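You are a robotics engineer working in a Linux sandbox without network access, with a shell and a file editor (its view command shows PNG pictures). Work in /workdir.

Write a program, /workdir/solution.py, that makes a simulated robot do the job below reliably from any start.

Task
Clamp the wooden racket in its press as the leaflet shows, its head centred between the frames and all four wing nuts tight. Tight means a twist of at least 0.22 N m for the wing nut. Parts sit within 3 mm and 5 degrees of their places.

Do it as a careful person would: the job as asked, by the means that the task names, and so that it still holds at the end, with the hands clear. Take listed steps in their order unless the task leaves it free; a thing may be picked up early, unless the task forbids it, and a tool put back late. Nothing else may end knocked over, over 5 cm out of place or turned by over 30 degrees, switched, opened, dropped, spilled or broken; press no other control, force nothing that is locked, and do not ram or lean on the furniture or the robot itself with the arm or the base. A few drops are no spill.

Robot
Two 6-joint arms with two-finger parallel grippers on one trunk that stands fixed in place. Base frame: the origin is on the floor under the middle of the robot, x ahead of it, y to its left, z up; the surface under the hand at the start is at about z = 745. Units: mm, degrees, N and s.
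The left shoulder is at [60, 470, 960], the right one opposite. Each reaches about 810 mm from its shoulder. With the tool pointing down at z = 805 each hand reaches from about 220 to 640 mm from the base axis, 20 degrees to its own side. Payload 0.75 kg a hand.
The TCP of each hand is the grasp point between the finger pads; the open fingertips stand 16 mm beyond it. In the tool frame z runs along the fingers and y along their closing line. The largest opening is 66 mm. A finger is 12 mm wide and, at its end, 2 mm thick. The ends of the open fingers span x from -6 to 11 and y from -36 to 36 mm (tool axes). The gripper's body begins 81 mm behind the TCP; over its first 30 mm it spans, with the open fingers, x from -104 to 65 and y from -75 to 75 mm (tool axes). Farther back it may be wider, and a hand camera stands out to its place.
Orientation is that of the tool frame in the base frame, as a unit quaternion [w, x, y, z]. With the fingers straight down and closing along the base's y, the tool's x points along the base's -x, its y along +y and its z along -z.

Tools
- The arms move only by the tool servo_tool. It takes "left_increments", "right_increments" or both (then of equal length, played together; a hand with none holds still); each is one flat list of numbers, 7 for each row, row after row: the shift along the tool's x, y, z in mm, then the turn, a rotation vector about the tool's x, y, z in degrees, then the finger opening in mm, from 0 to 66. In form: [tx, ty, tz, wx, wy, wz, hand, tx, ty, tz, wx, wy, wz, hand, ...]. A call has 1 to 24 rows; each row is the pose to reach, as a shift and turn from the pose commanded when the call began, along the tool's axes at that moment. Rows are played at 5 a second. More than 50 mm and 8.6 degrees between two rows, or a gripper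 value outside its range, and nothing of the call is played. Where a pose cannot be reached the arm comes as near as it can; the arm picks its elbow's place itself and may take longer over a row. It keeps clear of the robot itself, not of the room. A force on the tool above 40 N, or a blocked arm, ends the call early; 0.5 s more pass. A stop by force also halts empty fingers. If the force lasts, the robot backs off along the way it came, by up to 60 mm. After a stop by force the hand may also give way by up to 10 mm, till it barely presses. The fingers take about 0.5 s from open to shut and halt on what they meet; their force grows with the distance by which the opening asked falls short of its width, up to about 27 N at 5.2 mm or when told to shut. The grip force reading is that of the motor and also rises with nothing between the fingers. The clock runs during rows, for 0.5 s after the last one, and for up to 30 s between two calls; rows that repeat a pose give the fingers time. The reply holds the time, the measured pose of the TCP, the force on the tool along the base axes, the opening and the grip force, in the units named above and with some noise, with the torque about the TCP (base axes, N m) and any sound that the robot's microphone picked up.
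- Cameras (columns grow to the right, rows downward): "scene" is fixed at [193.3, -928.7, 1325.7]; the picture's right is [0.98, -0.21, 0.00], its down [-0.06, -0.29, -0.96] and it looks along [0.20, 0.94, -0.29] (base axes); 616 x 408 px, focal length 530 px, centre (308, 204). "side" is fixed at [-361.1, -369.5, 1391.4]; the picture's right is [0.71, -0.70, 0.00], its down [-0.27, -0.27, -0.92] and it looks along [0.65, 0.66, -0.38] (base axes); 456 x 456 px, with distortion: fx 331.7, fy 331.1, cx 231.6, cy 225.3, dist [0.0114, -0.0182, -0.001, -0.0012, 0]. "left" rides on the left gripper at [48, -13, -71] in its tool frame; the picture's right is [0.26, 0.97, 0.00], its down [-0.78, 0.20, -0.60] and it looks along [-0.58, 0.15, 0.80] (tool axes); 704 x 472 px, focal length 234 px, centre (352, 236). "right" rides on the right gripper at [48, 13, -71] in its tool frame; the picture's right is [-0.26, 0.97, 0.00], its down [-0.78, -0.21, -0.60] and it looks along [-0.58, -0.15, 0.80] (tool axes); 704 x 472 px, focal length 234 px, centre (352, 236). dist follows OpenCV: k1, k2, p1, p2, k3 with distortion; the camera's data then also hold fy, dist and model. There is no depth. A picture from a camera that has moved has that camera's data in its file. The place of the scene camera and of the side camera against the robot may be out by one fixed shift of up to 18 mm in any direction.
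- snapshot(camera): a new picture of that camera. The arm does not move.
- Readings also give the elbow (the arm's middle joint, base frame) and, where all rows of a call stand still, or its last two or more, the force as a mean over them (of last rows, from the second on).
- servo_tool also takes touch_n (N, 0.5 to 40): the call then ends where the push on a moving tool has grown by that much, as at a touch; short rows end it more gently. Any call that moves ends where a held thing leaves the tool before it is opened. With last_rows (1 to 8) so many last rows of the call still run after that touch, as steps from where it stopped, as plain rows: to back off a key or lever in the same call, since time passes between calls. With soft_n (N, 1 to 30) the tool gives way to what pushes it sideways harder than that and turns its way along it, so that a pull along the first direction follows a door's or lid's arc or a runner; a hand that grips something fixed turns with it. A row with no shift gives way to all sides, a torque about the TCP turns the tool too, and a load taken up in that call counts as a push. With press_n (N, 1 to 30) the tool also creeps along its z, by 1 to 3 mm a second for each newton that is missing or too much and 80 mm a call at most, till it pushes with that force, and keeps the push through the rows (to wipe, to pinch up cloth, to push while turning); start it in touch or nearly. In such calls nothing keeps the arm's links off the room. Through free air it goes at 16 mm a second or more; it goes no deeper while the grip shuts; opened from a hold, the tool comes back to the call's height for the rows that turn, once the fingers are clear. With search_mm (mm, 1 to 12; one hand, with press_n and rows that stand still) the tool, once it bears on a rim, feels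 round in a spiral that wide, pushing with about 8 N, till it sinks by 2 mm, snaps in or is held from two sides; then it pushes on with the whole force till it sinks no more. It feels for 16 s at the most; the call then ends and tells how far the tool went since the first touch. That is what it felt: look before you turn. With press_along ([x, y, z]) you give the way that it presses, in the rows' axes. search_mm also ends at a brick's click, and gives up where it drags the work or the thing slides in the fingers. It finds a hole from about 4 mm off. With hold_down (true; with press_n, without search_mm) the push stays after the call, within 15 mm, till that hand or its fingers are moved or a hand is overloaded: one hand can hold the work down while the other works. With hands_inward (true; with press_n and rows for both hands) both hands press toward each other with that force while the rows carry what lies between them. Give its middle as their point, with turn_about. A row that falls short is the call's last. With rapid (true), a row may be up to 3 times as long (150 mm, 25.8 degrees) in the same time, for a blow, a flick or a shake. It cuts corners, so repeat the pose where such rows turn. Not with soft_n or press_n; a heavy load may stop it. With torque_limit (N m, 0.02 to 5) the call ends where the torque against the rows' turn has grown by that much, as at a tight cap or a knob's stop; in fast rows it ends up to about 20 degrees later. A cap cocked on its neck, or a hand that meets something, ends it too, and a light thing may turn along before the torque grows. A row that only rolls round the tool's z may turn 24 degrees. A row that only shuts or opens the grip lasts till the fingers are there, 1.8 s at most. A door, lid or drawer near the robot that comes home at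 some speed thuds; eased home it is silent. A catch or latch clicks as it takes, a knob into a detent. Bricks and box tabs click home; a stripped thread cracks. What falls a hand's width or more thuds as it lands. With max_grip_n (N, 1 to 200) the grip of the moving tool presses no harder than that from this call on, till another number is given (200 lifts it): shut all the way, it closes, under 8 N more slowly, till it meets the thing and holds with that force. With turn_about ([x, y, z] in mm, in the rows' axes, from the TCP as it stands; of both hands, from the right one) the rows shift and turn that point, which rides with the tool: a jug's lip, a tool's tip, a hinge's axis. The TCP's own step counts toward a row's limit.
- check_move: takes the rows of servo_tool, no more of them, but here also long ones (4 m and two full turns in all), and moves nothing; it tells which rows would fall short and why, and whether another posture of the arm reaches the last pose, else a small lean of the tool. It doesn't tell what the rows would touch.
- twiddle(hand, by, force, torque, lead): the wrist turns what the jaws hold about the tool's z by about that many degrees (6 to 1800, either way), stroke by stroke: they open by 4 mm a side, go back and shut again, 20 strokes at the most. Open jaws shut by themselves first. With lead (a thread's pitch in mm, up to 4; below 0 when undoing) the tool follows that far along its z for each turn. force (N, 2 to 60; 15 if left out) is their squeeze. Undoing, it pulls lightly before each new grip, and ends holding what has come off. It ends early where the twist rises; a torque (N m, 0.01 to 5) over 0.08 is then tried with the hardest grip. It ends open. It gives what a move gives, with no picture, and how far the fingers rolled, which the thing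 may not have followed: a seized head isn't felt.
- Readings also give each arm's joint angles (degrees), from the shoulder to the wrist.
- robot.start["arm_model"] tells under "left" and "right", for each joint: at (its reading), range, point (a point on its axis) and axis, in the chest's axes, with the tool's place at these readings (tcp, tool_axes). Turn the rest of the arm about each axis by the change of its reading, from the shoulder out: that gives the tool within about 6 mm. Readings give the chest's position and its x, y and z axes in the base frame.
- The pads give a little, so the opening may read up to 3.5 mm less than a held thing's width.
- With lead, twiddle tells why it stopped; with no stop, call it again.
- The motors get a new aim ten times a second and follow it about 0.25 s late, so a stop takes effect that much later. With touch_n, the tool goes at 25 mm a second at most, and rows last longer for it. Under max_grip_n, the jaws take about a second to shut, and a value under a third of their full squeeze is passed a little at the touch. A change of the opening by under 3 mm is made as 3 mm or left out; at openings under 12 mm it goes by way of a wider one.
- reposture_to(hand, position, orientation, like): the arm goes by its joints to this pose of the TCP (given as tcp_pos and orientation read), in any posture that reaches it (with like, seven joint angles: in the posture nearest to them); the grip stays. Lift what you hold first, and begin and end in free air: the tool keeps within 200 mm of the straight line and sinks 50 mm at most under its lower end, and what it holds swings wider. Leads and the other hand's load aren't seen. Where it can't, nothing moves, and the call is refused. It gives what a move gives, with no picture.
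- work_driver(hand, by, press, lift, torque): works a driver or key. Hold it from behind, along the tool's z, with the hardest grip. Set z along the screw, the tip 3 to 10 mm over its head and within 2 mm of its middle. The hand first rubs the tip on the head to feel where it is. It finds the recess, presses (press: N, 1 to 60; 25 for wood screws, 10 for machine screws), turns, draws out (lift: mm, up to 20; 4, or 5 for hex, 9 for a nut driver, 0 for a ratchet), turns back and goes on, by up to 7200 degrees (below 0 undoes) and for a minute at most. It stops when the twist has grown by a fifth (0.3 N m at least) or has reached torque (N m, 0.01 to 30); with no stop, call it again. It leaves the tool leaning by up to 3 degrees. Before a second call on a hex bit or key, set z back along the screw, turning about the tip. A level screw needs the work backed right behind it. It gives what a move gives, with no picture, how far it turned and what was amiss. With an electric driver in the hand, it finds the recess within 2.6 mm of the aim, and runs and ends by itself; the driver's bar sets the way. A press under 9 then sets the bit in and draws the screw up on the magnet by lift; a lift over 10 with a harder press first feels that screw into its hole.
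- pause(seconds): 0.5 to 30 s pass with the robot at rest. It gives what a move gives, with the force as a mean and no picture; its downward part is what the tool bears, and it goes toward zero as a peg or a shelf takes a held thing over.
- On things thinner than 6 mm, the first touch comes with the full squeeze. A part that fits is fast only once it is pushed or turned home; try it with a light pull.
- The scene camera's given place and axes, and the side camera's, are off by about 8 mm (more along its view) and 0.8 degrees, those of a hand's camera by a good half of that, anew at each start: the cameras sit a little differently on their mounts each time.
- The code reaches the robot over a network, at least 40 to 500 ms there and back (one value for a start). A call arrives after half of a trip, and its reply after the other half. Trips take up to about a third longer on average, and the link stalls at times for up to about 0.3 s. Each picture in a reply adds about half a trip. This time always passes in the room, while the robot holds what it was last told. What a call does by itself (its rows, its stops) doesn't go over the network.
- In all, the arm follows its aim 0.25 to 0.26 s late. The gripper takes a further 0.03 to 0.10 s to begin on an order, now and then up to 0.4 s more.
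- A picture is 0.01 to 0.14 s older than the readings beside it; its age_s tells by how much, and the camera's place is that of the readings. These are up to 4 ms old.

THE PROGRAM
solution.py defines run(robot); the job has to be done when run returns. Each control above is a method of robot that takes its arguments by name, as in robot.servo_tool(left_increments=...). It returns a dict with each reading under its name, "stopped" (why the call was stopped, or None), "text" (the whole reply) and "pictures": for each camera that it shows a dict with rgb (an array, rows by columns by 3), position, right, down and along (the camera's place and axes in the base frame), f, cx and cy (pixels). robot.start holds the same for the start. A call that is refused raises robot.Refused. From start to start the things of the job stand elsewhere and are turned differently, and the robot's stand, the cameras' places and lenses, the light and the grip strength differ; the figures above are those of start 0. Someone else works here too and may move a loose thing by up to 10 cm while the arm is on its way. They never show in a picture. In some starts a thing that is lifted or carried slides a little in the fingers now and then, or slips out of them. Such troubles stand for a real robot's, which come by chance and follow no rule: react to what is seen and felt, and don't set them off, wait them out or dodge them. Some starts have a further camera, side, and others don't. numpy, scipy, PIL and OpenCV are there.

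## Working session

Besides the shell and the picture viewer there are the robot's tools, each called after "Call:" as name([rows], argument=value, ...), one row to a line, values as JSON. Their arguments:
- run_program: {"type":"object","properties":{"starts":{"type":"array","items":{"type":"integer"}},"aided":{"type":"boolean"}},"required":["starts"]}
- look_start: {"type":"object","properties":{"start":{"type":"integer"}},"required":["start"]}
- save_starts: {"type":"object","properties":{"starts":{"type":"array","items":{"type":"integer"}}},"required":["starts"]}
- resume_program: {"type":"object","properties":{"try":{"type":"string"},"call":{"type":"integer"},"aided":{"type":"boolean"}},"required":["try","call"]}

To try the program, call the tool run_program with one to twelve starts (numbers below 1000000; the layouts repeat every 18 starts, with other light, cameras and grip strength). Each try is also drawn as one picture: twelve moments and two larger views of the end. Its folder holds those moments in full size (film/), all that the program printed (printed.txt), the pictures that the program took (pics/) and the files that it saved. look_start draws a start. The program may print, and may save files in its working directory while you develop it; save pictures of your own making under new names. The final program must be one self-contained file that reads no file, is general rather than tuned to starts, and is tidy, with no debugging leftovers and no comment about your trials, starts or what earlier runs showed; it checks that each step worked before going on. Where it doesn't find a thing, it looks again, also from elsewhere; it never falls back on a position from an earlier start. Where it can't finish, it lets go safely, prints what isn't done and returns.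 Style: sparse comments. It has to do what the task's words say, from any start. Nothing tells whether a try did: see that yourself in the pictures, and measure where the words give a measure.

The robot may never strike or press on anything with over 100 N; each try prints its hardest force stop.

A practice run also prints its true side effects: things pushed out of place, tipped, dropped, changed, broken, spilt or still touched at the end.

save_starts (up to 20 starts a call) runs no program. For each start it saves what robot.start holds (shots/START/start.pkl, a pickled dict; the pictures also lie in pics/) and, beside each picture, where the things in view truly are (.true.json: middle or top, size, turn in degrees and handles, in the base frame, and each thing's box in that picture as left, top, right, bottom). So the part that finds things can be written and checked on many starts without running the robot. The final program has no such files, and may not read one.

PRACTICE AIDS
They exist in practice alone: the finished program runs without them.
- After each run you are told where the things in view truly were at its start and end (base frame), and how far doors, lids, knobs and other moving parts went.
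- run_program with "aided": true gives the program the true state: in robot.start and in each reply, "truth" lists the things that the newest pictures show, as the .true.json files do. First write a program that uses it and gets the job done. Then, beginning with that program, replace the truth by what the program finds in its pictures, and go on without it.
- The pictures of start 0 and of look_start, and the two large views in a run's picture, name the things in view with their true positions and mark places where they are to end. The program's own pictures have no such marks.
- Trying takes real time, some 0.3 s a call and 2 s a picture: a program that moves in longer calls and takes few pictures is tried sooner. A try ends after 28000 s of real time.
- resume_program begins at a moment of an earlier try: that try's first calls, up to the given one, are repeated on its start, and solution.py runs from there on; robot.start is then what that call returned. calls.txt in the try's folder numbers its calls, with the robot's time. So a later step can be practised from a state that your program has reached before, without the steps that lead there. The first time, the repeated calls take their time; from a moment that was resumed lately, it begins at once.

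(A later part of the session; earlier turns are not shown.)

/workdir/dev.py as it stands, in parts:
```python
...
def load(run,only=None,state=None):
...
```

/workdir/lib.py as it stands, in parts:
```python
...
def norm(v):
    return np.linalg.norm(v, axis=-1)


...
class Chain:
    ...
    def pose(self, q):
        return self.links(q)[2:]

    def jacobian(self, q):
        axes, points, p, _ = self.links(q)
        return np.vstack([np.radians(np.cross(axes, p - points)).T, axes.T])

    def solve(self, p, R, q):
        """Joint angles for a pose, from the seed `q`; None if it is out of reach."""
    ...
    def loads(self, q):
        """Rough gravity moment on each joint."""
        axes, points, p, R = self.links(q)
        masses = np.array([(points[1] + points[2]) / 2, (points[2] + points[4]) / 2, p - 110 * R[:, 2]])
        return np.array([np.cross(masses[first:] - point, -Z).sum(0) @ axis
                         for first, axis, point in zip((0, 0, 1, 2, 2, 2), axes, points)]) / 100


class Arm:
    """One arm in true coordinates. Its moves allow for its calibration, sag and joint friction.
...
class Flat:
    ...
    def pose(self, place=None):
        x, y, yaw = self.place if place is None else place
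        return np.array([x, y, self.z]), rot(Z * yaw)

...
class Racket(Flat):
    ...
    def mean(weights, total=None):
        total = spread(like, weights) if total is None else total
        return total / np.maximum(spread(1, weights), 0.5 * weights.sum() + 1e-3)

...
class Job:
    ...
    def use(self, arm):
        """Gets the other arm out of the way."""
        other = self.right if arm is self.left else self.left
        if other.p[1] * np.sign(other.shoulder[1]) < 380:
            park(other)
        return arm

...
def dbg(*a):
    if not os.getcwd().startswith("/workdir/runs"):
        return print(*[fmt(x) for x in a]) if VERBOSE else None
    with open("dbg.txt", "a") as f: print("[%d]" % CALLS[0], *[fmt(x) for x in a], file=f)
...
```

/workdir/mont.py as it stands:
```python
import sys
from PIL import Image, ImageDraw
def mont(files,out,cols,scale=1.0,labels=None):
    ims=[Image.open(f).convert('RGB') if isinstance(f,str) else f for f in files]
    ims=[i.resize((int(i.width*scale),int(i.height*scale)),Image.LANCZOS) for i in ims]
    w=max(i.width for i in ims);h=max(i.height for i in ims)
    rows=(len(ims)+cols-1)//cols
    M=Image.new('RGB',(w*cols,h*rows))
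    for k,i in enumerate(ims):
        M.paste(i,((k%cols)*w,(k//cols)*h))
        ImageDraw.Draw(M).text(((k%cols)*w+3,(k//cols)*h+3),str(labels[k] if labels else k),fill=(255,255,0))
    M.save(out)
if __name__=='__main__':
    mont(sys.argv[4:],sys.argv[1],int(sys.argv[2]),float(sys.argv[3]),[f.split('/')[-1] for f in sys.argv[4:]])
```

```bash
cd /workdir; cat > d.sh <<'E'
#!/bin/bash
# d.sh run [pattern] [exclude]
for f in /workdir/runs/$1*/dbg.txt; do echo "== $f" | cut -d/ -f4; sed 's/  */ /g;s/\[ /[/g;s/ \]/]/g' $f | grep -E "${2:-.}" | grep -vE "${3:-^$}" | cut -c1-${W:-200} | tail -${N:-400}; done
E
chmod +x d.sh; N=14 ./d.sh 015_start1 . 'track|candid|teach'; N=14 ./d.sh 015_start4 . 'track|candid|teach'; ./d.sh 015_start6 . 'candid|teach' | tail -62
```

```text
015_start1
[38] left [-0. 0.28 0.62 1.81 1.46 4.38 0. 0. 0.02 -0.22 0.01 0. 0.69 -0.74 7.25 0.53 -0.11 -0.03 0. 0. -1.36 -0.14 -0.71 -0.] [1. 0.95 0.99 0.93 0.99 0.97 0.98 0.98 0.92 0.99 0.98 1. 1. 0.99 1. 0.99 
[56] Traceback (most recent call last):
 File "solution.py", line 1445, in run
 job.survey(); checkpoint(job,'survey')
 ~~~~~~~~~~^^
 File "solution.py", line 1177, in survey
 raise Trouble("the two hand cameras disagree about the board")
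<run_path>.Trouble: the two hand cameras disagree about the board
[56] CHECKPOINT fail clock 117.70 cpu 4.84
015_start4
 File "solution.py", line 1447, in run
 job.attempt(job.slip_on,Spacer,k,9.0,tries=3); checkpoint(job,'spacer')
 ~~~~~~~~~~~^^^^^^^^^^^^^^^^^^^^^^^^^^^^^^^^^^
 File "solution.py", line 1381, in attempt
 return step(*arguments)
 File "solution.py", line 1355, in slip_on
 grip = self.fetch(kind, k, seat)
 File "solution.py", line 1307, in fetch
 self.restage(part)
 ~~~~~~~~~~~~^^^^^^
 File "solution.py", line 1278, in restage
 raise Trouble(f"a {part.name} lies where no hand can take it")
<run_path>.Trouble: a spacer lies where no hand can take it
[69] CHECKPOINT fail clock 128.50 cpu 7.51
015_start6
[30] track TopFrame [565.67 713.25 13.72] [1.67 1.25 -1.52] 0.96 [0.08 0.11 0.06]
[32] track TopFrame [565.29 713.17 13.67] [-0.38 -0.08 -0.05] 0.89 [0.11 0.11 0.08]
[34] track Board [262.97 -0.78 -0.82] [-1.03 -0.78 -1.15] 0.95 [0.12 0.13 0.1]
[34] left [-0. -0.11 0.73 2.4 1.08 0.25 0. 0.01 0.02 -0.14 -0.08 0. 2.27 -1.42 2.82 -0.13 -0.33 -0.36 0. -0. -1.35 -0.28 -0.52 0.] [0.92 0.98 1. 0.99 0.98 0.99 0.97 0.99 0.93 1. 1. 0.96 0.98 0.96 0.99
[34] places [269.77 7.44 0.32] [263.87 -1.11 -0.68] [422.68 362.33 -0.62] [566.94 713.61 13.72]
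[34] CHECKPOINT survey clock 64.40 cpu 3.77
[37] track Board [263.81 -0.58 -0.61] [-0.19 -0.58 0.07] 0.96 [0.12 0.13 0.1]
[39] scan spa[408 -81 750]/0:0.83 spa[408 -40 750]/0:0.83 spa[210 -47 759]/0:0.72 win[339 -83 761]/90:0.72 win[334 -24 761]/90:0.62 win[322 26 764]/0:0.60 win[323 82 764]/0:0.55 was[264 -29 764]/0:0.8
[44] close spacer [209.86 -46.68 758.75] [-0.53 0.17 0.] 0.00 0.79 grip left 180.00 6
[52] shut [1.54 -2.04 0.21] 16.90
[54] held spacer 16.90 0.68 [0.71 0.29 0.37]
[58] held spacer 16.90 0.82 [-0.01 0.27 -0.04]
[58] track Frame [422.79 362.78 -0.77] [0.1 0.46 -0.15] 0.99 [0.08 0.14 0.08]
[61] onto spacer 0 [0. 0. 0.] [0.4 -0.18 3.57] [0.29 -0.75 -6.67]
[65] track Frame [422.91 362.81 -0.79] [0.13 0.03 -0.02] 0.98 [0.08 0.14 0.08]
[65] seated spacer 0 [-0.27 -0.28 0.] 0.63
[65] CHECKPOINT spacer clock 125.70 cpu 6.65
[68] close spacer [407.94 -40.32 749.75] [0.34 -0.15 0.] 0.00 0.92 grip left 300.00 12
[72] shut [2.28 1.63 0.32] 16.70
[74] held spacer 16.70 0.88 [-0.33 0.27 -0.21]
[77] held spacer 16.70 0.90 [-0.02 0.22 -0.04]
[77] track Frame [422.86 362.37 -0.52] [-0.05 -0.44 0.27] 0.98 [0.14 0.15 0.1]
[84] onto spacer 1 [0. 0. 0.] [0.96 0.38 3.96] [1.49 -0.38 -8.97]
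[88] track Frame [423.9 361.66 -0.59] [1.03 -0.71 -0.07] 0.96 [0.2 0.2 0.13]
[88] seated spacer 1 [0.72 0.04 0.] 0.62
[88] CHECKPOINT spacer clock 164.50 cpu 7.15
[91] close spacer [409.04 -81.58 749.75] [0.87 -0.46 0.] 0.00 0.91 grip left 300.00 24
[95] shut [2.21 0.45 0.64] 16.80
[97] held spacer 16.80 0.87 [-0.79 0.11 -0.43]
[100] held spacer 16.80 0.88 [0.05 0.22 -0.]
[100] track Frame [424.23 361.34 -0.88] [0.33 -0.32 -0.3] 0.90 [0.14 0.18 0.13]
[107] onto spacer 2 [0. 0. 0.] [-0.09 -0.14 2.83] [0.13 -0.93 -7.46]
[111] track Frame [424.25 361.4 -1.02] [0.02 0.06 -0.13] 0.89 [0.14 0.18 0.13]
[111] seated spacer 2 [1.15 -0.49 0.] 0.65
[111] CHECKPOINT spacer clock 202.50 cpu 7.63
[115] track Board [264.18 -1.01 -0.6] [0.18 -1.01 0.01] 0.96 [0.13 0.12 0.1]
[117] scan win[338 -81 761]/90:0.66 win[322 26 764]/0:0.60 win[322 81 764]/0:0.57 was[264 -30 764]/0:0.85 was[264 27 764]/0:0.80 was[265 83 764]/0:0.80 was[263 -86 764]/0:0.69
[119] scan win[338 -81 761]/90:0.66 win[322 81 764]/0:0.57 was[264 -30 764]/0:0.85 was[263 -86 764]/0:0.69 spa[397 83 750]/0:0.87 win[322 25 764]/0:0.66 win[333 -25 761]/90:0.58 was[265 82 764]/0:0.74
[123] close spacer [402.52 64.77 749.75] [5.06 -18.14 0.] 0.00 -0.01 grip left 315.00 0
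[123] TROUBLE slip_on the spacer is no longer there
[126] scan win[338 -81 761]/90:0.66 was[263 -86 764]/0:0.69 win[333 -25 761]/90:0.58 was[265 82 764]/0:0.74 spa[437 -5 750]/0:0.86 win[323 82 764]/0:0.72 win[322 26 764]/0:0.69 was[263 -29 764]/0:0.72
[129] close spacer [437.23 -5.01 749.75] [0.06 0.21 0.] 0.00 0.91 grip left 315.00 9
[137] shut [1.25 -1.18 0.07] 16.70
[139] held spacer 16.70 0.86 [-0.38 0.23 -0.23]
[142] held spacer 16.70 0.85 [-0.01 0.34 -0.05]
[142] track Frame [423.84 361.32 -0.76] [-0.4 -0.08 0.26] 0.89 [0.12 0.16 0.1]
[145] onto spacer 3 [0. 0. 0.] [0. 0.05 4.61] [-0.36 -0.22 -7.76]
[149] track Frame [423.91 361.47 -0.7] [0.07 0.15 0.06] 0.95 [0.11 0.14 0.09]
[149] seated spacer 3 [-0.4 -0.07 0.] 0.67
[149] CHECKPOINT spacer clock 268.20 cpu 14.09
```

```bash
cd /workdir && ./d.sh 015_start1 'track Board|teach'; ./d.sh 015_start4 . 'candid|teach|track|File|~~|return' | tail -22; python3 - <<'E'
import pickle,numpy as np
np.set_printoptions(precision=2,suppress=True,linewidth=200)
L=pickle.load(open('/workdir/runs/015_start6/log.pkl','rb'))
for e in L:
    if e['kind']=='call' and (43<=e['n']<=53 or 67<=e['n']<=73): print(e['n'],e['rows'],e['p'],e['cmd']-e['q'],e['lag'][:,0],e['lag'][:,1])
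E
```

```text
015_start1
[15] teach right [391.53 -197.74 -0.21] [0. 0.47 -0.18 -1.82 -3.01 -1.05 0. -0.04 -0.07 0. 0.17 -0. 4.32 -0.34 0.17 0.14 0.03 -0.02 0. 0. 0.98 -0.29 0.08 0.] [1. 1. 1. 0.99 1. 1. 1. 0.99 0.99 1. 0.99 
[30] teach left [522.78 160.23 0.69] [-0. 0.44 0.32 1.81 1.47 4.39 0. 0. 0.09 -0.12 0.01 0. 0.71 -0.76 7.29 0.55 -0.12 -0.03 0. -0. -1.28 -0.28 -0.85 -0.] [1. 0.95 0.99 0.97 0.99 0.97 0.98 1. 1. 0.99 
[36] track Board [359.56 -200.91 -0.72] [-0.44 -0.91 -0.52] 0.97 [0.12 0.13 0.11]
[38] track Board [359.71 -200.89 -0.74] [0.15 0.02 -0.02] 0.96 [0.09 0.12 0.08]
[41] track Board [391.67 -197.17 -0.2] [3.67 -1.17 0.52] 0.99 [0.12 0.15 0.09]
[44] track Board [359.48 -201.29 -0.72] [-0.52 -1.29 -0.51] 0.96 [0.12 0.13 0.1]
[47] track Board [391.65 -197.43 -0.2] [3.65 -1.43 0.51] 0.99 [0.12 0.14 0.09]
[50] track Board [359.56 -201.46 -0.72] [-0.44 -1.46 -0.52] 0.96 [0.11 0.13 0.1]
[53] track Board [391.6 -197.33 -0.21] [3.6 -1.33 0.52] 0.99 [0.12 0.14 0.09]
[56] track Board [359.37 -201.54 -0.7] [-0.63 -1.54 -0.49] 0.97 [0.12 0.14 0.11]
[38] left [-0. -0.12 -0.24 -0.24 -0.16 -1.48 0. -0.01 -0. -0.16 -0.17 0. -0.03 1.97 -6.8 -0.11 -0.08 -0.14 0. 0. -2.1 -0. 0.38 -0.] [1. 0.94 0.99 0.97 1. 0.98 0.98 0.94 0.96 1. 1. 0.99 0.99 1. 1. 1. 1
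[38] places [328.98 -139.79 0.69] [329.02 -146.07 0.11] [483.27 208.6 -0.83] [634.8 548.24 -24.25]
[38] CHECKPOINT survey clock 69.50 cpu 4.07
[43] scan spa[431 -221 755]/42:0.75 spa[431 -116 755]/42:0.72 spa[281 -118 759]/0:0.57 win[387 -231 764]/0:0.63 win[372 -59 761]/90:0.60 win[387 -175 764]/0:0.58 win[386 -118 764]/0:0.56 was[329 -175 
[47] close spacer [280.58 -117.66 758.75] [-0.14 0.79 0.] 0.00 0.82 grip left 285.00 15
[51] shut [-0.18 1.15 -0.55] 16.50
[53] held spacer 16.50 0.82 [0.12 0.1 0.05]
[56] held spacer 16.50 0.79 [-0.05 0.07 -0.04]
[59] onto spacer 0 [0. 0. 0.] [-0.22 0.74 1.38] [0.68 -0.79 -7.92]
[63] seated spacer 0 [-0.13 -0.6 0.] 0.62
[63] CHECKPOINT spacer clock 117.20 cpu 6.59
[63] TROUBLE slip_on a spacer lies where no hand can take it
[68] close spacer [430.39 -222.61 754.] [-0.36 -1.86 -0.55] 90.00 0.72 grip right 0.00 0
[68] TROUBLE slip_on the spacer does not lie as it seemed
[69] TROUBLE slip_on a spacer lies where no hand can take it
[69] Traceback (most recent call last):
 job.attempt(job.slip_on,Spacer,k,9.0,tries=3); checkpoint(job,'spacer')
 grip = self.fetch(kind, k, seat)
 self.restage(part)
 raise Trouble(f"a {part.name} lies where no hand can take it")
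<run_path>.Trouble: a spacer lies where no hand can take it
[69] CHECKPOINT fail clock 128.50 cpu 7.51
43 5 [211.11 -45.05 811.71] [-0.11 -0.16  0.81  0.68 -1.04 -0.46] [-0.04 -0.09 -0.35 -0.52  0.2   0.4 ] [0.1  0.63 0.23 0.28 0.16 0.2 ]
45 5 [207.39 -47.46 794.93] [ 0.03  0.07  0.56  0.61 -0.65 -0.12] [-0.01 -0.76  0.5   0.34 -0.79 -0.22] [0.1  0.6  0.3  0.3  0.24 0.23]
46 5 [208.03 -46.93 782.39] [-0.11  0.01  0.45  0.65 -0.53 -0.24] [-0.04 -0.6   0.35  0.32 -0.58 -0.04] [0.08 0.61 0.29 0.3  0.22 0.22]
47 7 [209.76 -47.03 772.71] [ 0.09  0.26  0.29  0.53 -0.11 -0.11] [-0.04 -0.6   0.35  0.32 -0.47 -0.04] [0.08 0.61 0.29 0.3  0.21 0.22]
48 5 [209.87 -45.95 776.04] [ 0.17 -1.37  0.32  0.25 -0.45 -0.13] [-0.04 -0.48  0.16  0.29 -0.27 -0.04] [0.08 0.63 0.26 0.3  0.19 0.22]
49 6 [209.24 -46.5  772.21] [ 0.08 -0.07  0.92  1.05 -0.91 -0.25] [ 0.01 -0.61  0.37  0.41 -0.45 -0.04] [0.11 0.75 0.13 0.18 0.06 0.22]
50 5 [206.34 -43.59 773.07] [ 0.03 -1.4  -0.11  0.76 -0.08 -0.21] [ 0.   -0.69  0.51  0.51 -0.54 -0.04] [0.1  0.7  0.23 0.26 0.13 0.22]
51 5 [207.75 -47.8  772.51] [-0.16 -0.12  0.49  0.84 -0.81 -0.39] [ 0.   -0.69  0.23  0.51 -0.44 -0.04] [0.1  0.7  0.13 0.26 0.21 0.22]
52 4 [209.27 -48.72 772.19] [-0.03 -0.09  0.35  0.78 -0.26 -0.1 ] [-0.02 -0.75  0.38  0.51 -0.48 -0.04] [0.11 0.68 0.13 0.26 0.23 0.22]
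53 6 [208.38 -45.04 808.56] [ 0.03 -1.91  0.08  0.37 -0.02  0.22] [-0.02 -0.75  0.38  0.51 -0.48 -0.04] [0.11 0.68 0.13 0.26 0.23 0.22]
67 5 [411.57 -40.43 807.55] [ 0.1   0.13  0.49  0.46 -0.42 -0.27] [ 0.07 -0.6  -0.09 -0.96 -0.31  0.76] [0.1  0.72 0.25 0.23 0.2  0.07]
69 5 [408.27 -40.72 784.55] [-0.09  0.12  0.29  0.69 -0.17 -0.4 ] [ 0.07 -0.6   0.22  0.13 -0.23 -0.12] [0.1  0.72 0.27 0.29 0.19 0.12]
70 5 [408.05 -40.49 774.01] [-0.15 -0.1   0.67  0.81 -0.74 -0.4 ] [ 0.01 -0.6   0.1   0.27 -0.1  -0.2 ] [0.1  0.72 0.26 0.3  0.18 0.13]
71 7 [407.94 -40.7  763.79] [-0.05 -0.27  0.96  0.43 -1.14 -0.17] [-0.02 -0.71  0.1   0.36 -0.28 -0.2 ] [0.1  0.71 0.26 0.3  0.2  0.13]
72 4 [410.54 -39.24 763.89] [ 0.22 -0.24  0.89  0.45 -1.01 -0.17] [ 0.01 -0.83  0.41  0.29 -0.5  -0.2 ] [0.1  0.69 0.29 0.29 0.22 0.13]
73 6 [408.04 -40.33 799.31] [ 0.1  -2.64  1.2   0.03 -1.02  0.19] [ 0.01 -0.83  0.41  0.29 -0.5  -0.2 ] [0.1  0.69 0.29 0.29 0.22 0.13]
```

```bash
cd /workdir && python3 - <<'E'
import pickle,numpy as np,glob
np.set_printoptions(precision=2,suppress=True,linewidth=200)
for r in ('015_start6','015_start4','011_start8','014_start8'):
    L=[e for e in pickle.load(open(f'/workdir/runs/{r}/log.pkl','rb')) if e['kind']=='call']
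    last={}
    for e in L:
        a=last.get(e['side'])
        if a is not None and np.allclose(a['cmd'],e['cmd']): print(r,e['n'],e['rows'],e['reply'][e['side']+'_opening'],(e['p']-a['p'])@e['R'],e['q']-a['q'])
        last[e['side']]=e
L=[e for e in pickle.load(open(f'/workdir/runs/015_start6/log.pkl','rb')) if e['kind']=='call' and e['side']=='left']
for e in L[::3]: print(e['n'],e['q'].round(),e['cmd']-e['q'],e['reply']['left_force'],e['reply']['left_ft_torque'])
E
```

```text
015_start6 52 4 16.9 [1.54 0.91 0.18] [-0.13 -0.04  0.14  0.06 -0.56 -0.29]
015_start6 63 2 31.9 [0.44 0.12 0.35] [-0.01 -0.01  0.11 -0.02 -0.1   0.12]
015_start6 72 4 16.7 [-0.08  2.98 -0.1 ] [-0.27 -0.03  0.06 -0.02 -0.14 -0.  ]
015_start6 86 2 31.6 [-0.25 -1.16  0.45] [ 0.25  0.09 -0.05 -0.35  0.16  0.48]
015_start6 95 4 16.8 [-0.85  1.92  0.71] [-0.17  0.26 -0.43 -0.    0.06 -0.07]
015_start6 109 2 31.8 [0.42 0.   0.33] [-0.07  0.04  0.07  0.45 -0.07 -0.47]
015_start6 137 4 16.7 [ 0.08 -0.33 -0.09] [ 0.09 -0.06  0.12 -0.18 -0.09  0.05]
015_start6 147 2 31.6 [-0.08 -1.1   0.07] [-0.13  0.04 -0.06  1.19  0.08 -1.15]
015_start4 51 4 16.5 [ 0.87 -0.13  0.71] [ 0.01  0.27 -0.44 -0.04  0.59  0.11]
015_start4 61 2 31.5 [ 0.21 -0.25  0.25] [ 0.04  0.01  0.05 -0.04 -0.06  0.17]
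011_start8 46 4 16.7 [-0.3  -1.1   0.09] [ 0.09  0.05 -0.09 -0.09 -0.2   0.12]
011_start8 63 2 29.8 [-0.5  -0.49  0.39] [ 0.09  0.03  0.07  0.   -0.33  0.09]
011_start8 74 4 20.5 [ 0.25 -0.14  0.2 ] [ 0.01 -0.02  0.09 -0.   -0.07  0.01]
011_start8 91 2 34.4 [0.   0.5  0.31] [-0.01  0.03  0.02 -0.13  0.01 -0.03]
011_start8 102 4 13.3 [0.3 0.2 0.5] [ 0.01 -0.    0.12 -0.   -0.12  0.01]
014_start8 43 4 30.1 [-0.21  0.3   0.3 ] [-0.05  0.11 -0.12  0.19  0.06  0.61]
014_start8 45 2 56.4 [-0.1 -0.1 -0.1] [ 0.02 -0.03  0.02  0.    0.01  0.02]
014_start8 53 4 6.8 [ 0.17  0.9  -0.01] [ 0.14 -0.01  0.01 -0.44 -0.28  0.62]
014_start8 63 2 39.7 [0.4  0.71 0.19] [-0.03  0.03  0.03 -0.08 -0.31  0.04]
014_start8 71 4 6.2 [0.48 0.4  0.3 ] [ 0.02  0.05  0.03 -0.4  -0.22  0.87]
014_start8 81 2 40.3 [0.48 0.   0.4 ] [ 0.1   0.    0.17 -0.6  -0.38  0.8 ]
1 [ 15. -13. 119.   0.  74.  14.] [-0.16 -0.69  0.61 -0.3  -0.57  0.01] [3.8, -0.7, 0.8] [0.09, 0.1, -0.01]
19 [  7.   6. 108.  12.  63.  58.] [-0.03  0.19  0.42 -0.36 -0.57  0.42] [0.6, -1.0, 2.1] [0.06, 0.11, -0.06]
25 [ 20.   5. 112. -10.  58. -65.] [ 0.05  0.1   0.55 -0.33 -0.6  -0.13] [0.4, -0.1, 0.9] [-0.02, 0.09, 0.04]
31 [-19.  29.  72. -10.  70.  44.] [ 0.15 -0.12  0.22 -0.97 -0.32  0.36] [1.3, 0.1, 1.3] [-0.07, 0.09, 0.0]
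41 [ 67.  31.  83.   2.  66. -83.] [ 0.08 -0.34  0.66  0.52 -0.54 -0.47] [-1.8, 3.8, 0.4] [-0.09, -0.07, 0.03]
45 [  72.   50.   63.    4.   68. -111.] [ 0.03  0.07  0.56  0.61 -0.65 -0.12] [0.2, -1.3, 1.7] [0.16, 0.03, 0.01]
48 [  72.   52.   62.    4.   67. -111.] [ 0.17 -1.37  0.32  0.25 -0.45 -0.13] [-0.7, 1.5, -1.5] [-0.12, 0.0, 0.05]
51 [  72.   52.   62.    4.   66. -111.] [-0.16 -0.12  0.49  0.84 -0.81 -0.39] [-1.5, 5.8, 2.9] [-0.01, -0.06, 0.0]
55 [  72.   46.   60.    4.   75. -110.] [ 0.03 -1.82  0.28  0.51 -0.43  0.06] [0.2, 0.7, -1.8] [-0.17, 0.02, 0.02]
59 [-1. 29. 95. -2. 48. -0.] [-0.04  0.24  0.24 -1.4  -0.31  0.75] [-0.2, 0.0, 0.8] [0.0, 0.11, 0.05]
62 [-1. 34. 96. -3. 42.  0.] [-0.05  0.12  0.46 -0.79 -0.54  0.22] [-0.9, 0.5, 0.9] [-0.03, 0.12, 0.03]
66 [55. 56. 41. -2. 69. -4.] [ 0.18 -0.57  1.14  0.33 -1.   -0.04] [-4.0, 7.5, 0.3] [-0.04, -0.1, 0.01]
70 [55. 61. 45. -1. 61. -5.] [-0.15 -0.1   0.67  0.81 -0.74 -0.4 ] [-0.9, 1.7, 1.5] [0.14, 0.08, -0.02]
73 [55. 59. 44. -1. 65. -6.] [ 0.1  -2.64  1.2   0.03 -1.02  0.19] [2.0, -0.6, -2.8] [-0.12, -0.02, 0.01]
78 [ -9.   1. 143.  15.  29. -67.] [-0.19  0.33 -0.03 -1.1   0.04  0.65] [0.5, 0.8, 1.7] [-0.05, 0.09, 0.0]
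81 [ -9.   3. 143.  17.  27. -68.] [-0.22  0.12  0.16 -0.98 -0.5   0.55] [0.0, 0.2, 1.5] [-0.02, 0.08, -0.02]
84 [ -9.   5. 143.  19.  24. -71.] [-0.25  0.04  0.25 -1.32  0.07  0.97] [0.5, 0.8, 1.8] [-0.01, 0.11, 0.0]
87 [ -9.  -1. 142.  15.  32. -66.] [-0.11 -1.07 -0.05 -1.67 -0.18  1.23] [0.1, -0.2, -2.9] [0.01, -0.08, 0.01]
92 [57. 58. 51. -1. 45. -3.] [ 0.2   0.02  0.65  0.6  -0.44  0.  ] [0.4, -0.7, 1.2] [0.15, 0.02, 0.01]
95 [57. 61. 50. -1. 44. -4.] [ 0.13 -0.13  0.54  0.35 -0.6  -0.11] [-3.0, 5.7, 2.2] [-0.07, -0.05, 0.0]
99 [ 24.  25. 103.  13.  29. -31.] [ 0.09 -1.54  0.7  -0.94 -0.79  1.04] [4.1, -2.1, -2.1] [0.04, 0.12, -0.05]
103 [ 25.  27. 103.  13.  25. -30.] [-0.21 -1.24  0.39  0.35 -0.01 -0.72] [2.6, -1.2, -2.0] [-0.04, -0.05, 0.05]
106 [ 24.  28. 103.  14.  25. -32.] [-0.08  0.35 -0.16 -0.38 -0.64  0.25] [-2.4, 0.7, 2.0] [0.03, 0.07, 0.0]
109 [ 24.  33. 104.  18.  21. -36.] [-0.02  0.22  0.32 -0.74 -0.44  0.82] [-1.8, 0.5, 1.3] [-0.02, -0.13, 0.05]
113 [ 15. -13. 119.  -3.  72.  15.] [-0.21 -0.34  0.19 -0.63  0.21  0.31] [3.5, -1.8, -0.2] [-0.05, -0.12, 0.01]
124 [49. 41. 70. -3. 69.  3.] [-0.11 -1.68  0.29  0.3  -0.27 -0.26] [2.4, -2.9, -2.3] [-0.04, -0.11, -0.01]
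128 [52. 58. 44. -3. 68.  7.] [ 0.01 -0.48  1.89  0.46 -1.39  0.02] [-0.5, -1.0, 1.0] [0.12, 0.03, 0.03]
132 [52. 61. 46. -4. 62.  7.] [ 0.14 -0.19  1.03  0.12 -0.77 -0.12] [1.2, -1.9, 5.6] [0.05, 0.25, -0.01]
135 [52. 61. 45. -3. 63.  7.] [-0.06 -2.13  1.5   0.09 -1.54  0.2 ] [3.4, -3.5, -1.8] [0.12, 0.04, -0.03]
138 [52. 58. 44. -3. 67.  7.] [-0.06 -2.54  1.18  0.29 -0.71 -0.04] [0.4, -3.0, -3.0] [-0.05, -0.14, -0.03]
143 [ 38.  14. 122.  -2.  34.  -1.] [ 0.01  0.25  0.07 -0.33 -0.45  0.25] [-2.0, 1.2, -0.1] [-0.05, 0.04, 0.04]
146 [ 39.  20. 123.  -3.  26.   1.] [-0.27  0.41  0.6   0.66 -0.73 -0.87] [0.1, -0.2, 1.8] [0.06, 0.09, 0.05]
```

```bash
cd /workdir && cat > an11.py <<'E'
from dev import *
from scipy.optimize import least_squares
import sys
for r in sys.argv[1:]:
  job,_=load(r,only=[-1])
  for side in ('left','right'):
    arm=getattr(job,side); ch=arm.chain
    L=[e for e in job.log if e['kind']=='call' and e['side']==side]
    D=[]
    for a,b in zip(L,L[1:]):
        if np.allclose(a['cmd'],b['cmd']) or b['p'][2]<780 : continue
        D.append((b['n'],b['cmd'],b['q'],np.sign(b['q']-a['q'])*(np.abs(b['q']-a['q'])>0.3),ch.pose(b['cmd']),np.linalg.inv(ch.jacobian(b['cmd'])),ch.loads(b['q']),b['cmd']-b['q']-b['lag'][:,0]))
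    def res(x,useE=True):
        out=[]
        for n,c,q,w,(p,R),Ji,ld,_ in D:
            d=np.r_[x[:3]+np.radians(np.cross(x[3:6],p-[350,0,1000])),x[3:6]]*useE
            out.append((c+Ji@d-q-x[6:12]*ld-x[12:18]*w-x[18:24])*np.abs(w))
        return np.array(out)
    W=np.abs(np.array([d[3] for d in D]))
    for useE,off in ((False,1e-3),(True,1e-3),(True,1e3)):
        f=least_squares(lambda x:np.r_[res(x,useE).ravel()/np.tile([.06,.15,.12,.1,.1,.1],len(D)),x[:18]*1e-3,x[18:]*off],np.zeros(24),loss='soft_l1')
        print(r,side,len(D),useE,'rms',np.sqrt((res(f.x,useE)**2).sum(0)/W.sum(0)),'E',f.x[:6],'sag',f.x[6:12],'band',f.x[12:18],'off',f.x[18:])
E
python3 an11.py 015_start6 015_start4 015_start1 | sed 's/  */ /g'
```

```text
015_start6 left 72 False rms [0.12 0.44 0.58 0.66 0.42 0.53] E [0. 0. 0. 0. 0. 0.] sag [ 0. -0.15 0.21 2.34 -0.13 1044.35] band [0.13 0.76 0.2 0.34 0.18 0.16] off [-0.01 0.63 -0.55 -0.37 -0.32 0.1 ]
015_start6 left 72 True rms [0.14 0.4 0.44 0.29 0.35 0.37] E [-3.43 -4.16 7.19 -0.56 -0.75 -0.6 ] sag [ 0. -0.12 0.01 -0.39 0.23 1008.24] band [0.09 0.75 0.25 0.11 0.2 0.17] off [ 0.59 0.08 -0.37 -0.02 -0.26 0.01]
015_start6 left 72 True rms [0.14 0.41 0.43 0.3 0.35 0.37] E [ 1.66 -1.29 8.8 -0.61 -0.79 -0.01] sag [ 0. -0.12 -0.12 -0.15 -0.03 1201.64] band [0.08 0.75 0.25 0.1 0.2 0.16] off [ 0. -0. -0. 0. -0. -0.]
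015_start6 right 13 False rms [0.18 0.19 0.37 0.44 0.27 0.32] E [0. 0. 0. 0. 0. 0.] sag [ 0. -0.12 -0.35 -1.03 0.46 -487.24] band [ 0.06 0.76 0.04 -0.19 -0.24 0.14] off [ 0.02 0.85 1.42 0.14 0.16 -0.07]
015_start6 right 13 True rms [0.17 0.2 0.35 0.1 0.23 0.23] E [-0.45 0.02 9.1 1. -0.71 -0.12] sag [ -0. -0.11 -0.25 -2.02 0.11 -265.1 ] band [ 0.17 0.75 0.18 -0.01 -0.17 -0.02] off [ 0.06 -0.11 1.12 0.04 -0.24 0.07]
015_start6 right 13 True rms [0.17 0.21 0.36 0.1 0.24 0.23] E [ 0.18 -0.07 10.42 0.99 -0.74 -0.1 ] sag [ 0. -0.12 -0.05 -1.95 -0.07 -281.48] band [ 0.16 0.75 0.14 -0.01 -0.17 -0. ] off [ 0. -0. 0. 0. -0. 0.]
015_start4 left 26 False rms [0.16 0.44 0.45 0.57 0.36 0.31] E [0. 0. 0. 0. 0. 0.] sag [ 0. -0.18 2.2 0.78 -0.37 -818.2 ] band [0.11 0.78 0.34 0.13 0.07 0.21] off [ 0.09 1.12 -9.49 -0.58 -0.23 0.14]
015_start4 left 26 True rms [0.09 0.44 0.24 0.15 0.21 0.22] E [ 0.82 -1.3 11.74 -1.06 -0.65 0.04] sag [ 0. -0.12 0.27 -1.17 0.89 -526.41] band [0.14 0.76 0.49 0.04 0.2 0.15] off [ 0.02 -0. -1.84 0.14 -0. -0.07]
015_start4 left 26 True rms [0.1 0.43 0.25 0.14 0.21 0.23] E [ 1.37 -1.08 11.33 -0.97 -0.73 0.1 ] sag [ -0. -0.12 -0.15 -0.99 0.91 -445.59] band [0.13 0.77 0.49 0.05 0.19 0.15] off [ 0. -0. -0. 0. 0. -0.]
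015_start4 right 13 False rms [0.11 0.11 0.33 0.39 0.19 0.26] E [0. 0. 0. 0. 0. 0.] sag [ 0. -0.2 -0.86 0.89 2.36 -1475.1 ] band [0.09 0.74 0.34 0.06 0.14 0.22] off [ 0.02 1.27 3.41 -0.03 -0.01 0.15]
015_start4 right 13 True rms [0.05 0.13 0.25 0.08 0.12 0.09] E [ 1.71 1.51 12.99 1.18 -0.9 -0.15] sag [-0. -0.21 -0.42 -1.2 0.89 -7.67] band [0.14 0.73 0.37 0.05 0.1 0.04] off [0. 0.52 1.03 0.1 0.03 0.08]
015_start4 right 13 True rms [0.06 0.18 0.27 0.08 0.12 0.1 ] E [ 1.48 1.34 12.87 1.13 -0.98 -0.05] sag [ 0. -0.14 -0.16 -1.21 0.69 161.94] band [0.15 0.68 0.36 0.05 0.09 0.03] off [-0. 0. 0. 0. 0. 0.]
015_start1 left 17 False rms [0.15 0.35 0.46 0.54 0.32 0.29] E [0. 0. 0. 0. 0. 0.] sag [ 0. -0.15 2.55 -1.45 -3.25 659.48] band [-0.04 0.7 0.16 -0.26 -0.03 0.31] off [ 0.15 0.95 -11.47 -0.4 0.18 0.18]
015_start1 left 17 True rms [0.08 0.36 0.38 0.08 0.16 0.21] E [-2.58 -2.45 9.36 -0.99 -0.95 -0.35] sag [ 0. -0.15 1.25 -1.31 -2.19 284.79] band [ 0.11 0.69 0.18 -0. -0.06 0.2 ] off [ 0.37 0.13 -5.56 0. -0.36 0.06]
015_start1 left 17 True rms [0.08 0.37 0.4 0.09 0.17 0.2 ] E [ 0.82 -0.84 11.69 -1.04 -0.99 0.05] sag [ 0. -0.13 -0.07 -1.23 -1.7 -155.56] band [ 0.1 0.72 0.18 0. -0.04 0.21] off [ 0. -0. -0. 0. -0. 0.]
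015_start1 right 13 False rms [0.15 0.12 0.17 0.17 0.14 0.17] E [0. 0. 0. 0. 0. 0.] sag [ 0. -0.13 -1.66 0.51 5.01 -2863.2 ] band [ 0.09 0.51 0.34 -0.12 0.39 0.22] off [ 0.04 0.66 6.85 -0.04 0.12 0.09]
015_start1 right 13 True rms [0.15 0.12 0.17 0.08 0.14 0.16] E [-0.33 0.27 5.57 0.3 -0.85 0.09] sag [ -0. -0.11 -1.42 -0.42 4.07 -280.28] band [0.17 0.5 0.35 0.03 0.34 0.1 ] off [ 0.13 -0.05 5.82 -0.28 -0.08 0.18]
015_start1 right 13 True rms [0.15 0.13 0.24 0.09 0.14 0.16] E [ 1.33 0.98 9.25 0.69 -0.91 0.01] sag [ 0. -0.12 -0.12 -0.73 2.68 -415.29] band [0.15 0.48 0.38 0.07 0.25 0.09] off [-0. 0. 0. -0. -0. 0.]
```

```bash
cd /workdir && cat > an12.py <<'E'
from dev import *
import sys
FR=Arm.FRICTION
data=[]
for r in ('015_start6','015_start4','011_start8','015_start1'):
  job,_=load(r,only=[-1])
  for side in ('left','right'):
    arm=getattr(job,side); ch=arm.chain
    L=[e for e in job.log if e['kind']=='call' and e['side']==side]
    D=[]
    for a,b in zip(L,L[1:]):
        dq=b['q']-a['q']; dc=b['cmd']-a['cmd']
        free=not np.allclose(a['lag'],b['lag'])
        way=np.sign(dc)*(np.abs(dc)>0.03)
        p,R=ch.pose(b['cmd']); J=ch.jacobian(b['cmd'])
        T=np.eye(6); T[:3,3:]=-np.radians(np.cross(np.eye(3),(p-[350,0,1000])).T)*-1
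        D.append(dict(free=free,way=way,dq=dq,y=b['cmd']-b['q'],G=np.linalg.solve(J,T),ld=ch.loads(b['q']),J=J,lag=a['lag']))
    data.append(D)
def run(useE,qo,qb,rn,qe=0.0):
    big,small=[],[]
    for D in data:
        x=np.r_[np.array([0,0,10,0,-.8,0])*useE,np.array([0,-.13,-.12,0,0,0])*useE,np.zeros(6),FR]
        P=np.diag(np.r_[np.array([2,2,3,1,.4,.3])*useE+1e-6,np.array([0,.04,.06,.3,.3,0])*useE+1e-6,FR*(0.2 if useE else 3),0.2*FR]**2)
        for k,d in enumerate(D):
            dist=norm(d['dq'][1:5])
            P[12:18,12:18]+=np.diag((FR*(qo[0]+qo[1]*dist))**2); P[18:,18:]+=np.diag((FR*(qb[0]+qb[1]*dist))**2); P[:6,:6]+=np.diag([1,1,1,.01,.01,.01])*qe**2
            if not d['free']: continue
            m=d['way']!=0
            H=np.c_[-d['G'],np.diag(d['ld']),np.eye(6),np.diag(d['way'])][m]
            inn=d['y'][m]-H@x; full=np.zeros(6); full[m]=inn
            if k>6: (big if dist>12 else small).append((d['J']@full))
            K=P@H.T@np.linalg.inv(H@P@H.T+np.diag((rn[0]+rn[1]*FR[m])**2)); x=x+K@inn; P=P-K@H@P
    f=lambda e:np.array([np.sqrt(np.mean(np.array(e)[:,:2]**2)),np.sqrt(np.mean(np.array(e)[:,2]**2)),np.sqrt(np.mean(np.array(e)[:,3:]**2)),np.median(norm(np.array(e)[:,:2]))])
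    return f(big),f(small),len(big),len(small)
print('now',*run(0,(.04,.015),(.02,.003),(.02,.06)))
for qo in ((.04,.015),(.04,.004),(.02,.002),(.1,.004)):
  for qb in ((.02,.003),(.005,.001)):
    for rn in ((.02,.06),(.06,.15),(.1,.3)):
        print(qo,qb,rn,*run(1,qo,qb,rn)[:2])
E
python3 an12.py | sed 's/  */ /g'
```

```text
now [2.17 3.55 0.54 2.12] [1.61 4.48 0.41 1.32] 41 98
(0.04, 0.015) (0.02, 0.003) (0.02, 0.06) [1.83 4.2 0.33 1.7 ] [1.39 4.01 0.33 1.2 ]
(0.04, 0.015) (0.02, 0.003) (0.06, 0.15) [1.75 3.91 0.3 1.74] [1.18 3.73 0.3 1. ]
(0.04, 0.015) (0.02, 0.003) (0.1, 0.3) [1.67 3.65 0.28 1.71] [1.06 3.4 0.27 0.99]
(0.04, 0.015) (0.005, 0.001) (0.02, 0.06) [1.81 4.27 0.32 1.86] [1.19 3.7 0.29 1.2 ]
(0.04, 0.015) (0.005, 0.001) (0.06, 0.15) [1.76 3.91 0.29 1.78] [1. 3.37 0.26 0.98]
(0.04, 0.015) (0.005, 0.001) (0.1, 0.3) [1.71 3.72 0.29 1.84] [0.94 3.08 0.25 0.91]
(0.04, 0.004) (0.02, 0.003) (0.02, 0.06) [1.62 3.48 0.3 1.49] [1.43 3.89 0.33 1.21]
(0.04, 0.004) (0.02, 0.003) (0.06, 0.15) [1.53 3.34 0.28 1.43] [1.18 3.55 0.28 0.98]
(0.04, 0.004) (0.02, 0.003) (0.1, 0.3) [1.46 3.28 0.27 1.42] [1.05 3.25 0.26 0.96]
(0.04, 0.004) (0.005, 0.001) (0.02, 0.06) [1.71 3.64 0.29 1.8 ] [1.18 3.8 0.3 1. ]
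(0.04, 0.004) (0.005, 0.001) (0.06, 0.15) [1.57 3.35 0.27 1.73] [1. 3.37 0.26 1.01]
(0.04, 0.004) (0.005, 0.001) (0.1, 0.3) [1.5 3.29 0.27 1.67] [0.93 3.07 0.24 0.94]
(0.02, 0.002) (0.02, 0.003) (0.02, 0.06) [1.51 3.35 0.29 1.73] [1.41 3.83 0.32 1.31]
(0.02, 0.002) (0.02, 0.003) (0.06, 0.15) [1.44 3.19 0.27 1.41] [1.17 3.45 0.28 1.06]
(0.02, 0.002) (0.02, 0.003) (0.1, 0.3) [1.41 3.21 0.27 1.36] [1.04 3.17 0.25 1.02]
(0.02, 0.002) (0.005, 0.001) (0.02, 0.06) [1.61 3.29 0.28 1.57] [1.18 3.74 0.29 1. ]
(0.02, 0.002) (0.005, 0.001) (0.06, 0.15) [1.48 3.1 0.26 1.64] [0.99 3.32 0.26 0.95]
(0.02, 0.002) (0.005, 0.001) (0.1, 0.3) [1.45 3.16 0.27 1.47] [0.92 3.03 0.24 0.9 ]
(0.1, 0.004) (0.02, 0.003) (0.02, 0.06) [1.68 3.6 0.31 1.45] [1.47 4.02 0.33 1.24]
(0.1, 0.004) (0.02, 0.003) (0.06, 0.15) [1.57 3.47 0.28 1.57] [1.22 3.66 0.29 0.99]
(0.1, 0.004) (0.02, 0.003) (0.1, 0.3) [1.49 3.34 0.27 1.44] [1.06 3.31 0.26 0.97]
(0.1, 0.004) (0.005, 0.001) (0.02, 0.06) [1.73 3.8 0.29 1.79] [1.24 3.84 0.3 1.12]
(0.1, 0.004) (0.005, 0.001) (0.06, 0.15) [1.6 3.53 0.27 1.66] [1.04 3.45 0.27 1.03]
(0.1, 0.004) (0.005, 0.001) (0.1, 0.3) [1.53 3.39 0.27 1.76] [0.94 3.1 0.24 1.01]
```

```bash
cd /workdir && cat > an13.py <<'E'
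from dev import *
from scipy.optimize import least_squares
import matplotlib; matplotlib.use('Agg'); import matplotlib.pyplot as plt
E
python3 -c "import matplotlib" 2>&1; cat plot.py | head -20; cat > an13.py <<'E'
from dev import *
from scipy.optimize import least_squares
job,_=load('015_start6',only=[-1]); arm=job.left; ch=arm.chain
L=[e for e in job.log if e['kind']=='call' and e['side']=='left']
x=np.array([1.5,-1.2,10,-.6,-.8,0])
rows=[]
for a,b in zip(L,L[1:]):
    if np.allclose(a['lag'],b['lag']): continue
    p,R=ch.pose(b['cmd']); d=np.r_[x[:3]+np.radians(np.cross(x[3:6],p-[350,0,1000])),x[3:6]]
    y=b['cmd']+np.linalg.solve(ch.jacobian(b['cmd']),d)-b['q']; ld=ch.loads(b['q'])
    rows.append((b['n'],ld[1],(b['q']-a['q'])[1],y[1],ld[2],(b['q']-a['q'])[2],y[2],(b['q']-a['q'])[4],y[4],(b['q']-a['q'])[0],y[0]))
for r in rows[8:]: print('%d | L %.1f dq %.1f y %.2f | L %.1f dq %.1f y %.2f | dq %.1f y %.2f | dq %.1f y %.2f'%r)
E
python3 an13.py
```

```text
Traceback (most recent call last):
  File "<string>", line 1, in <module>
    import matplotlib
ModuleNotFoundError: No module named 'matplotlib'
import numpy as np,cv2
def plot(series,w=400,h=260,title='',dots=False):
    im=np.full((h,w,3),255,np.uint8)
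    X=np.concatenate([np.asarray(s[0],float) for s in series]);Y=np.concatenate([np.asarray(s[1],float) for s in series])
    x0,x1,y0,y1=X.min(),X.max()+1e-6,Y.min(),Y.max()+1e-6
    cols=[(200,0,0),(0,150,0),(0,0,220),(0,0,0),(200,120,0),(150,0,150)]
    f=lambda x,y:(int(40+(w-50)*(x-x0)/(x1-x0)),int(h-20-(h-40)*(y-y0)/(y1-y0)))
    if y0<0<y1: cv2.line(im,f(x0,0),f(x1,0),(200,200,200))
    for k,(x,y) in enumerate(series):
        P=[f(a,b) for a,b in zip(x,y)]
        if not dots:
            for a,b in zip(P,P[1:]): cv2.line(im,a,b,cols[k%6],1,cv2.LINE_AA)
        for a in P: cv2.circle(im,a,2 if dots else 1,cols[k%6],-1)
    for t,p in (('%.2f'%y1,(0,22)),('%.2f'%y0,(0,h-20)),('%.1f'%x0,(35,h-4)),('%.1f'%x1,(w-45,h-4)),(title,(w//3,12))):
        cv2.putText(im,t,p,0,0.4,(0,0,0),1,cv2.LINE_AA)
    return im
def grid(ims,cols,out):
    ims=list(ims)
    while len(ims)%cols: ims.append(ims[0]*0)
    cv2.imwrite(out,np.vstack([np.hstack(ims[i:i+cols]) for i in range(0,len(ims),cols)])[:,:,::-1])
31 | L 9.5 dq 1.2 y -0.43 | L 4.6 dq 3.3 y -0.41 | dq -6.5 y 0.01 | dq 5.0 y 0.11
33 | L 8.0 dq -12.8 y -0.38 | L 4.5 dq 13.6 y -0.89 | dq 0.6 y 0.21 | dq 85.0 y 0.34
35 | L 4.2 dq -28.6 y 0.02 | L 4.3 dq 33.0 y -1.18 | dq 1.5 y 0.57 | dq -51.4 y -0.24
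41 | L 9.2 dq 43.8 y -0.88 | L 4.1 dq -35.7 y -0.13 | dq -6.2 y -0.09 | dq 51.7 y 0.03
45 | L 10.8 dq 0.7 y -0.36 | L 4.2 dq 2.0 y -0.41 | dq -4.0 y -0.08 | dq 0.1 y -0.09
46 | L 10.9 dq 1.3 y -0.44 | L 4.1 dq 0.1 y -0.51 | dq -1.2 y 0.04 | dq -0.0 y -0.24
47 | L 10.9 dq 0.8 y -0.20 | L 4.1 dq 0.4 y -0.65 | dq -1.5 y 0.46 | dq -0.2 y -0.06
48 | L 10.9 dq 0.0 y -1.81 | L 4.1 dq -0.8 y -0.65 | dq 1.5 y 0.12 | dq 0.0 y 0.05
49 | L 10.9 dq 0.4 y -0.53 | L 4.1 dq -0.0 y -0.02 | dq -0.5 y -0.34 | dq 0.2 y -0.06
50 | L 10.9 dq -0.7 y -1.84 | L 4.1 dq 1.2 y -1.07 | dq -0.3 y 0.49 | dq 0.0 y -0.09
51 | L 10.9 dq 0.6 y -0.57 | L 4.1 dq -1.1 y -0.47 | dq 0.0 y -0.24 | dq 0.0 y -0.30
52 | L 10.9 dq -0.0 y -0.54 | L 4.1 dq 0.1 y -0.60 | dq -0.6 y 0.32 | dq -0.1 y -0.17
55 | L 10.8 dq -2.3 y -2.19 | L 4.3 dq -1.7 y -0.77 | dq 4.1 y 0.16 | dq -0.0 y -0.02
59 | L 8.8 dq 1.6 y -0.35 | L 3.8 dq 0.7 y -0.36 | dq -2.7 y 0.08 | dq -0.2 y 0.08
60 | L 8.8 dq 1.6 y -0.52 | L 3.8 dq 0.0 y -0.10 | dq -0.9 y -0.27 | dq 0.1 y 0.26
61 | L 8.9 dq 1.1 y -0.43 | L 3.7 dq 0.5 y -0.11 | dq -1.6 y -0.30 | dq 0.1 y 0.19
66 | L 11.7 dq 28.2 y -0.68 | L 4.7 dq -53.9 y -0.69 | dq 19.5 y -0.00 | dq 56.6 y 0.14
69 | L 11.8 dq 1.7 y -0.13 | L 4.5 dq 1.0 y -1.31 | dq -2.4 y 0.74 | dq 0.0 y -0.16
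70 | L 11.8 dq 1.2 y -0.36 | L 4.5 dq -0.4 y -0.92 | dq -0.5 y 0.16 | dq -0.0 y -0.22
71 | L 11.8 dq 1.1 y -0.55 | L 4.5 dq -0.1 y -0.61 | dq -0.9 y -0.25 | dq -0.1 y -0.13
72 | L 11.8 dq -0.0 y -0.51 | L 4.5 dq 0.1 y -0.68 | dq -0.1 y -0.11 | dq -0.3 y 0.14
75 | L 11.7 dq -2.6 y -2.64 | L 4.7 dq -3.6 y -0.02 | dq 5.8 y -0.56 | dq 0.0 y 0.05
78 | L 4.4 dq 5.7 y -0.32 | L 2.7 dq 0.8 y -0.43 | dq -3.3 y 0.48 | dq -0.1 y 0.11
79 | L 4.5 dq 1.2 y -0.25 | L 2.7 dq -0.1 y -0.13 | dq -1.8 y -0.22 | dq 0.0 y 0.31
80 | L 4.4 dq -1.2 y -1.30 | L 2.8 dq 0.0 y -0.55 | dq 0.9 y -0.01 | dq -0.0 y 0.33
81 | L 4.5 dq 1.6 y -0.54 | L 2.6 dq 0.2 y -0.24 | dq -1.5 y -0.03 | dq 0.3 y 0.10
82 | L 4.4 dq -1.6 y -1.21 | L 2.8 dq 0.0 y -0.80 | dq 0.6 y 0.70 | dq -0.1 y -0.10
83 | L 4.5 dq 1.1 y -0.22 | L 2.7 dq -0.1 y -0.66 | dq -0.7 y 0.12 | dq -0.3 y 0.10
84 | L 4.7 dq 2.9 y -0.64 | L 2.5 dq 0.3 y -0.14 | dq -2.9 y 0.57 | dq 0.3 y 0.10
89 | L 11.8 dq 55.6 y -1.14 | L 4.8 dq -94.8 y 0.42 | dq 21.6 y -0.92 | dq 66.4 y 0.11
92 | L 11.8 dq 1.1 y -0.35 | L 4.6 dq 2.0 y -0.70 | dq -3.3 y 0.34 | dq 0.4 y 0.11
93 | L 11.8 dq 1.5 y -0.47 | L 4.6 dq -0.7 y -0.98 | dq -0.5 y 0.19 | dq 0.0 y -0.16
94 | L 11.8 dq 0.9 y -0.24 | L 4.6 dq 0.1 y -1.25 | dq -1.1 y 0.25 | dq -0.1 y -0.13
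95 | L 11.9 dq 0.3 y -0.50 | L 4.6 dq -0.4 y -0.82 | dq 0.1 y 0.20 | dq -0.2 y 0.03
98 | L 11.7 dq -3.4 y -2.22 | L 4.8 dq -1.5 y -1.71 | dq 5.0 y 0.78 | dq -0.1 y 0.11
101 | L 8.5 dq 2.5 y -0.51 | L 3.8 dq 0.9 y -0.49 | dq -2.8 y -0.08 | dq 0.3 y 0.31
102 | L 8.6 dq 1.1 y -0.41 | L 3.7 dq -0.4 y -0.72 | dq -1.1 y -0.38 | dq 0.2 y -0.06
103 | L 8.6 dq -0.8 y -1.98 | L 3.8 dq 0.1 y -0.30 | dq 0.0 y 0.45 | dq -0.0 y -0.15
104 | L 8.6 dq 0.8 y -0.34 | L 3.7 dq 0.4 y -0.50 | dq -1.0 y 0.42 | dq -0.1 y -0.10
105 | L 8.5 dq -0.7 y -1.88 | L 3.7 dq 0.1 y -1.12 | dq 1.2 y 0.64 | dq -0.0 y -0.11
106 | L 8.6 dq 0.8 y -0.40 | L 3.7 dq -0.4 y -0.85 | dq -0.3 y -0.17 | dq -0.1 y -0.02
107 | L 8.6 dq 1.3 y -0.37 | L 3.6 dq 0.3 y -0.45 | dq -2.0 y 0.19 | dq 0.2 y 0.13
112 | L 8.3 dq -3.5 y -2.03 | L 4.1 dq -1.3 y -0.91 | dq 4.6 y 0.47 | dq -0.1 y 0.15
121 | L 10.2 dq 54.8 y -0.15 | L 4.2 dq -47.4 y -1.43 | dq -5.2 y 0.63 | dq 34.3 y -0.06
124 | L 10.3 dq -3.4 y -2.21 | L 4.2 dq -1.7 y -0.75 | dq 5.7 y 0.32 | dq 0.0 y -0.12
125 | L 9.8 dq -6.8 y -2.21 | L 4.3 dq 2.0 y -0.14 | dq 3.5 y 0.14 | dq 0.3 y 0.07
127 | L 11.7 dq 21.6 y -0.69 | L 4.6 dq -30.9 y -0.34 | dq 0.3 y -0.28 | dq 2.8 y 0.01
130 | L 11.7 dq 1.2 y -0.69 | L 4.5 dq 2.2 y -0.05 | dq -3.2 y -0.24 | dq 0.0 y -0.23
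131 | L 11.7 dq 1.1 y -0.78 | L 4.5 dq -0.4 y -0.33 | dq -0.7 y -0.56 | dq -0.2 y -0.13
132 | L 11.7 dq 0.7 y -0.50 | L 4.5 dq 1.0 y -0.52 | dq -1.9 y 0.12 | dq 0.0 y 0.07
133 | L 11.7 dq -0.1 y -2.18 | L 4.4 dq -0.0 y -1.14 | dq 0.6 y 0.76 | dq 0.1 y -0.00
134 | L 11.7 dq 0.2 y -0.41 | L 4.5 dq -0.6 y -0.86 | dq 0.8 y 0.01 | dq -0.0 y -0.20
135 | L 11.8 dq -0.0 y -2.40 | L 4.5 dq -0.8 y -0.11 | dq 0.2 y -0.63 | dq -0.1 y -0.11
136 | L 11.8 dq 0.6 y -0.98 | L 4.5 dq 0.0 y 0.48 | dq -0.7 y -0.50 | dq -0.0 y 0.12
137 | L 11.8 dq -0.1 y -0.91 | L 4.5 dq 0.1 y 0.37 | dq -0.1 y -0.41 | dq 0.1 y 0.04
140 | L 11.7 dq -2.4 y -2.48 | L 4.6 dq -2.0 y -1.14 | dq 4.4 y 0.64 | dq -0.0 y -0.08
143 | L 6.6 dq 4.2 y -0.54 | L 3.3 dq -1.0 y -0.56 | dq -1.9 y -0.03 | dq -0.4 y 0.01
144 | L 6.6 dq 1.0 y -0.37 | L 3.2 dq 0.5 y 0.04 | dq -1.6 y -0.52 | dq 0.3 y 0.10
145 | L 6.7 dq 1.9 y -0.45 | L 3.1 dq 0.4 y 0.05 | dq -2.3 y -0.38 | dq 0.1 y 0.02
```

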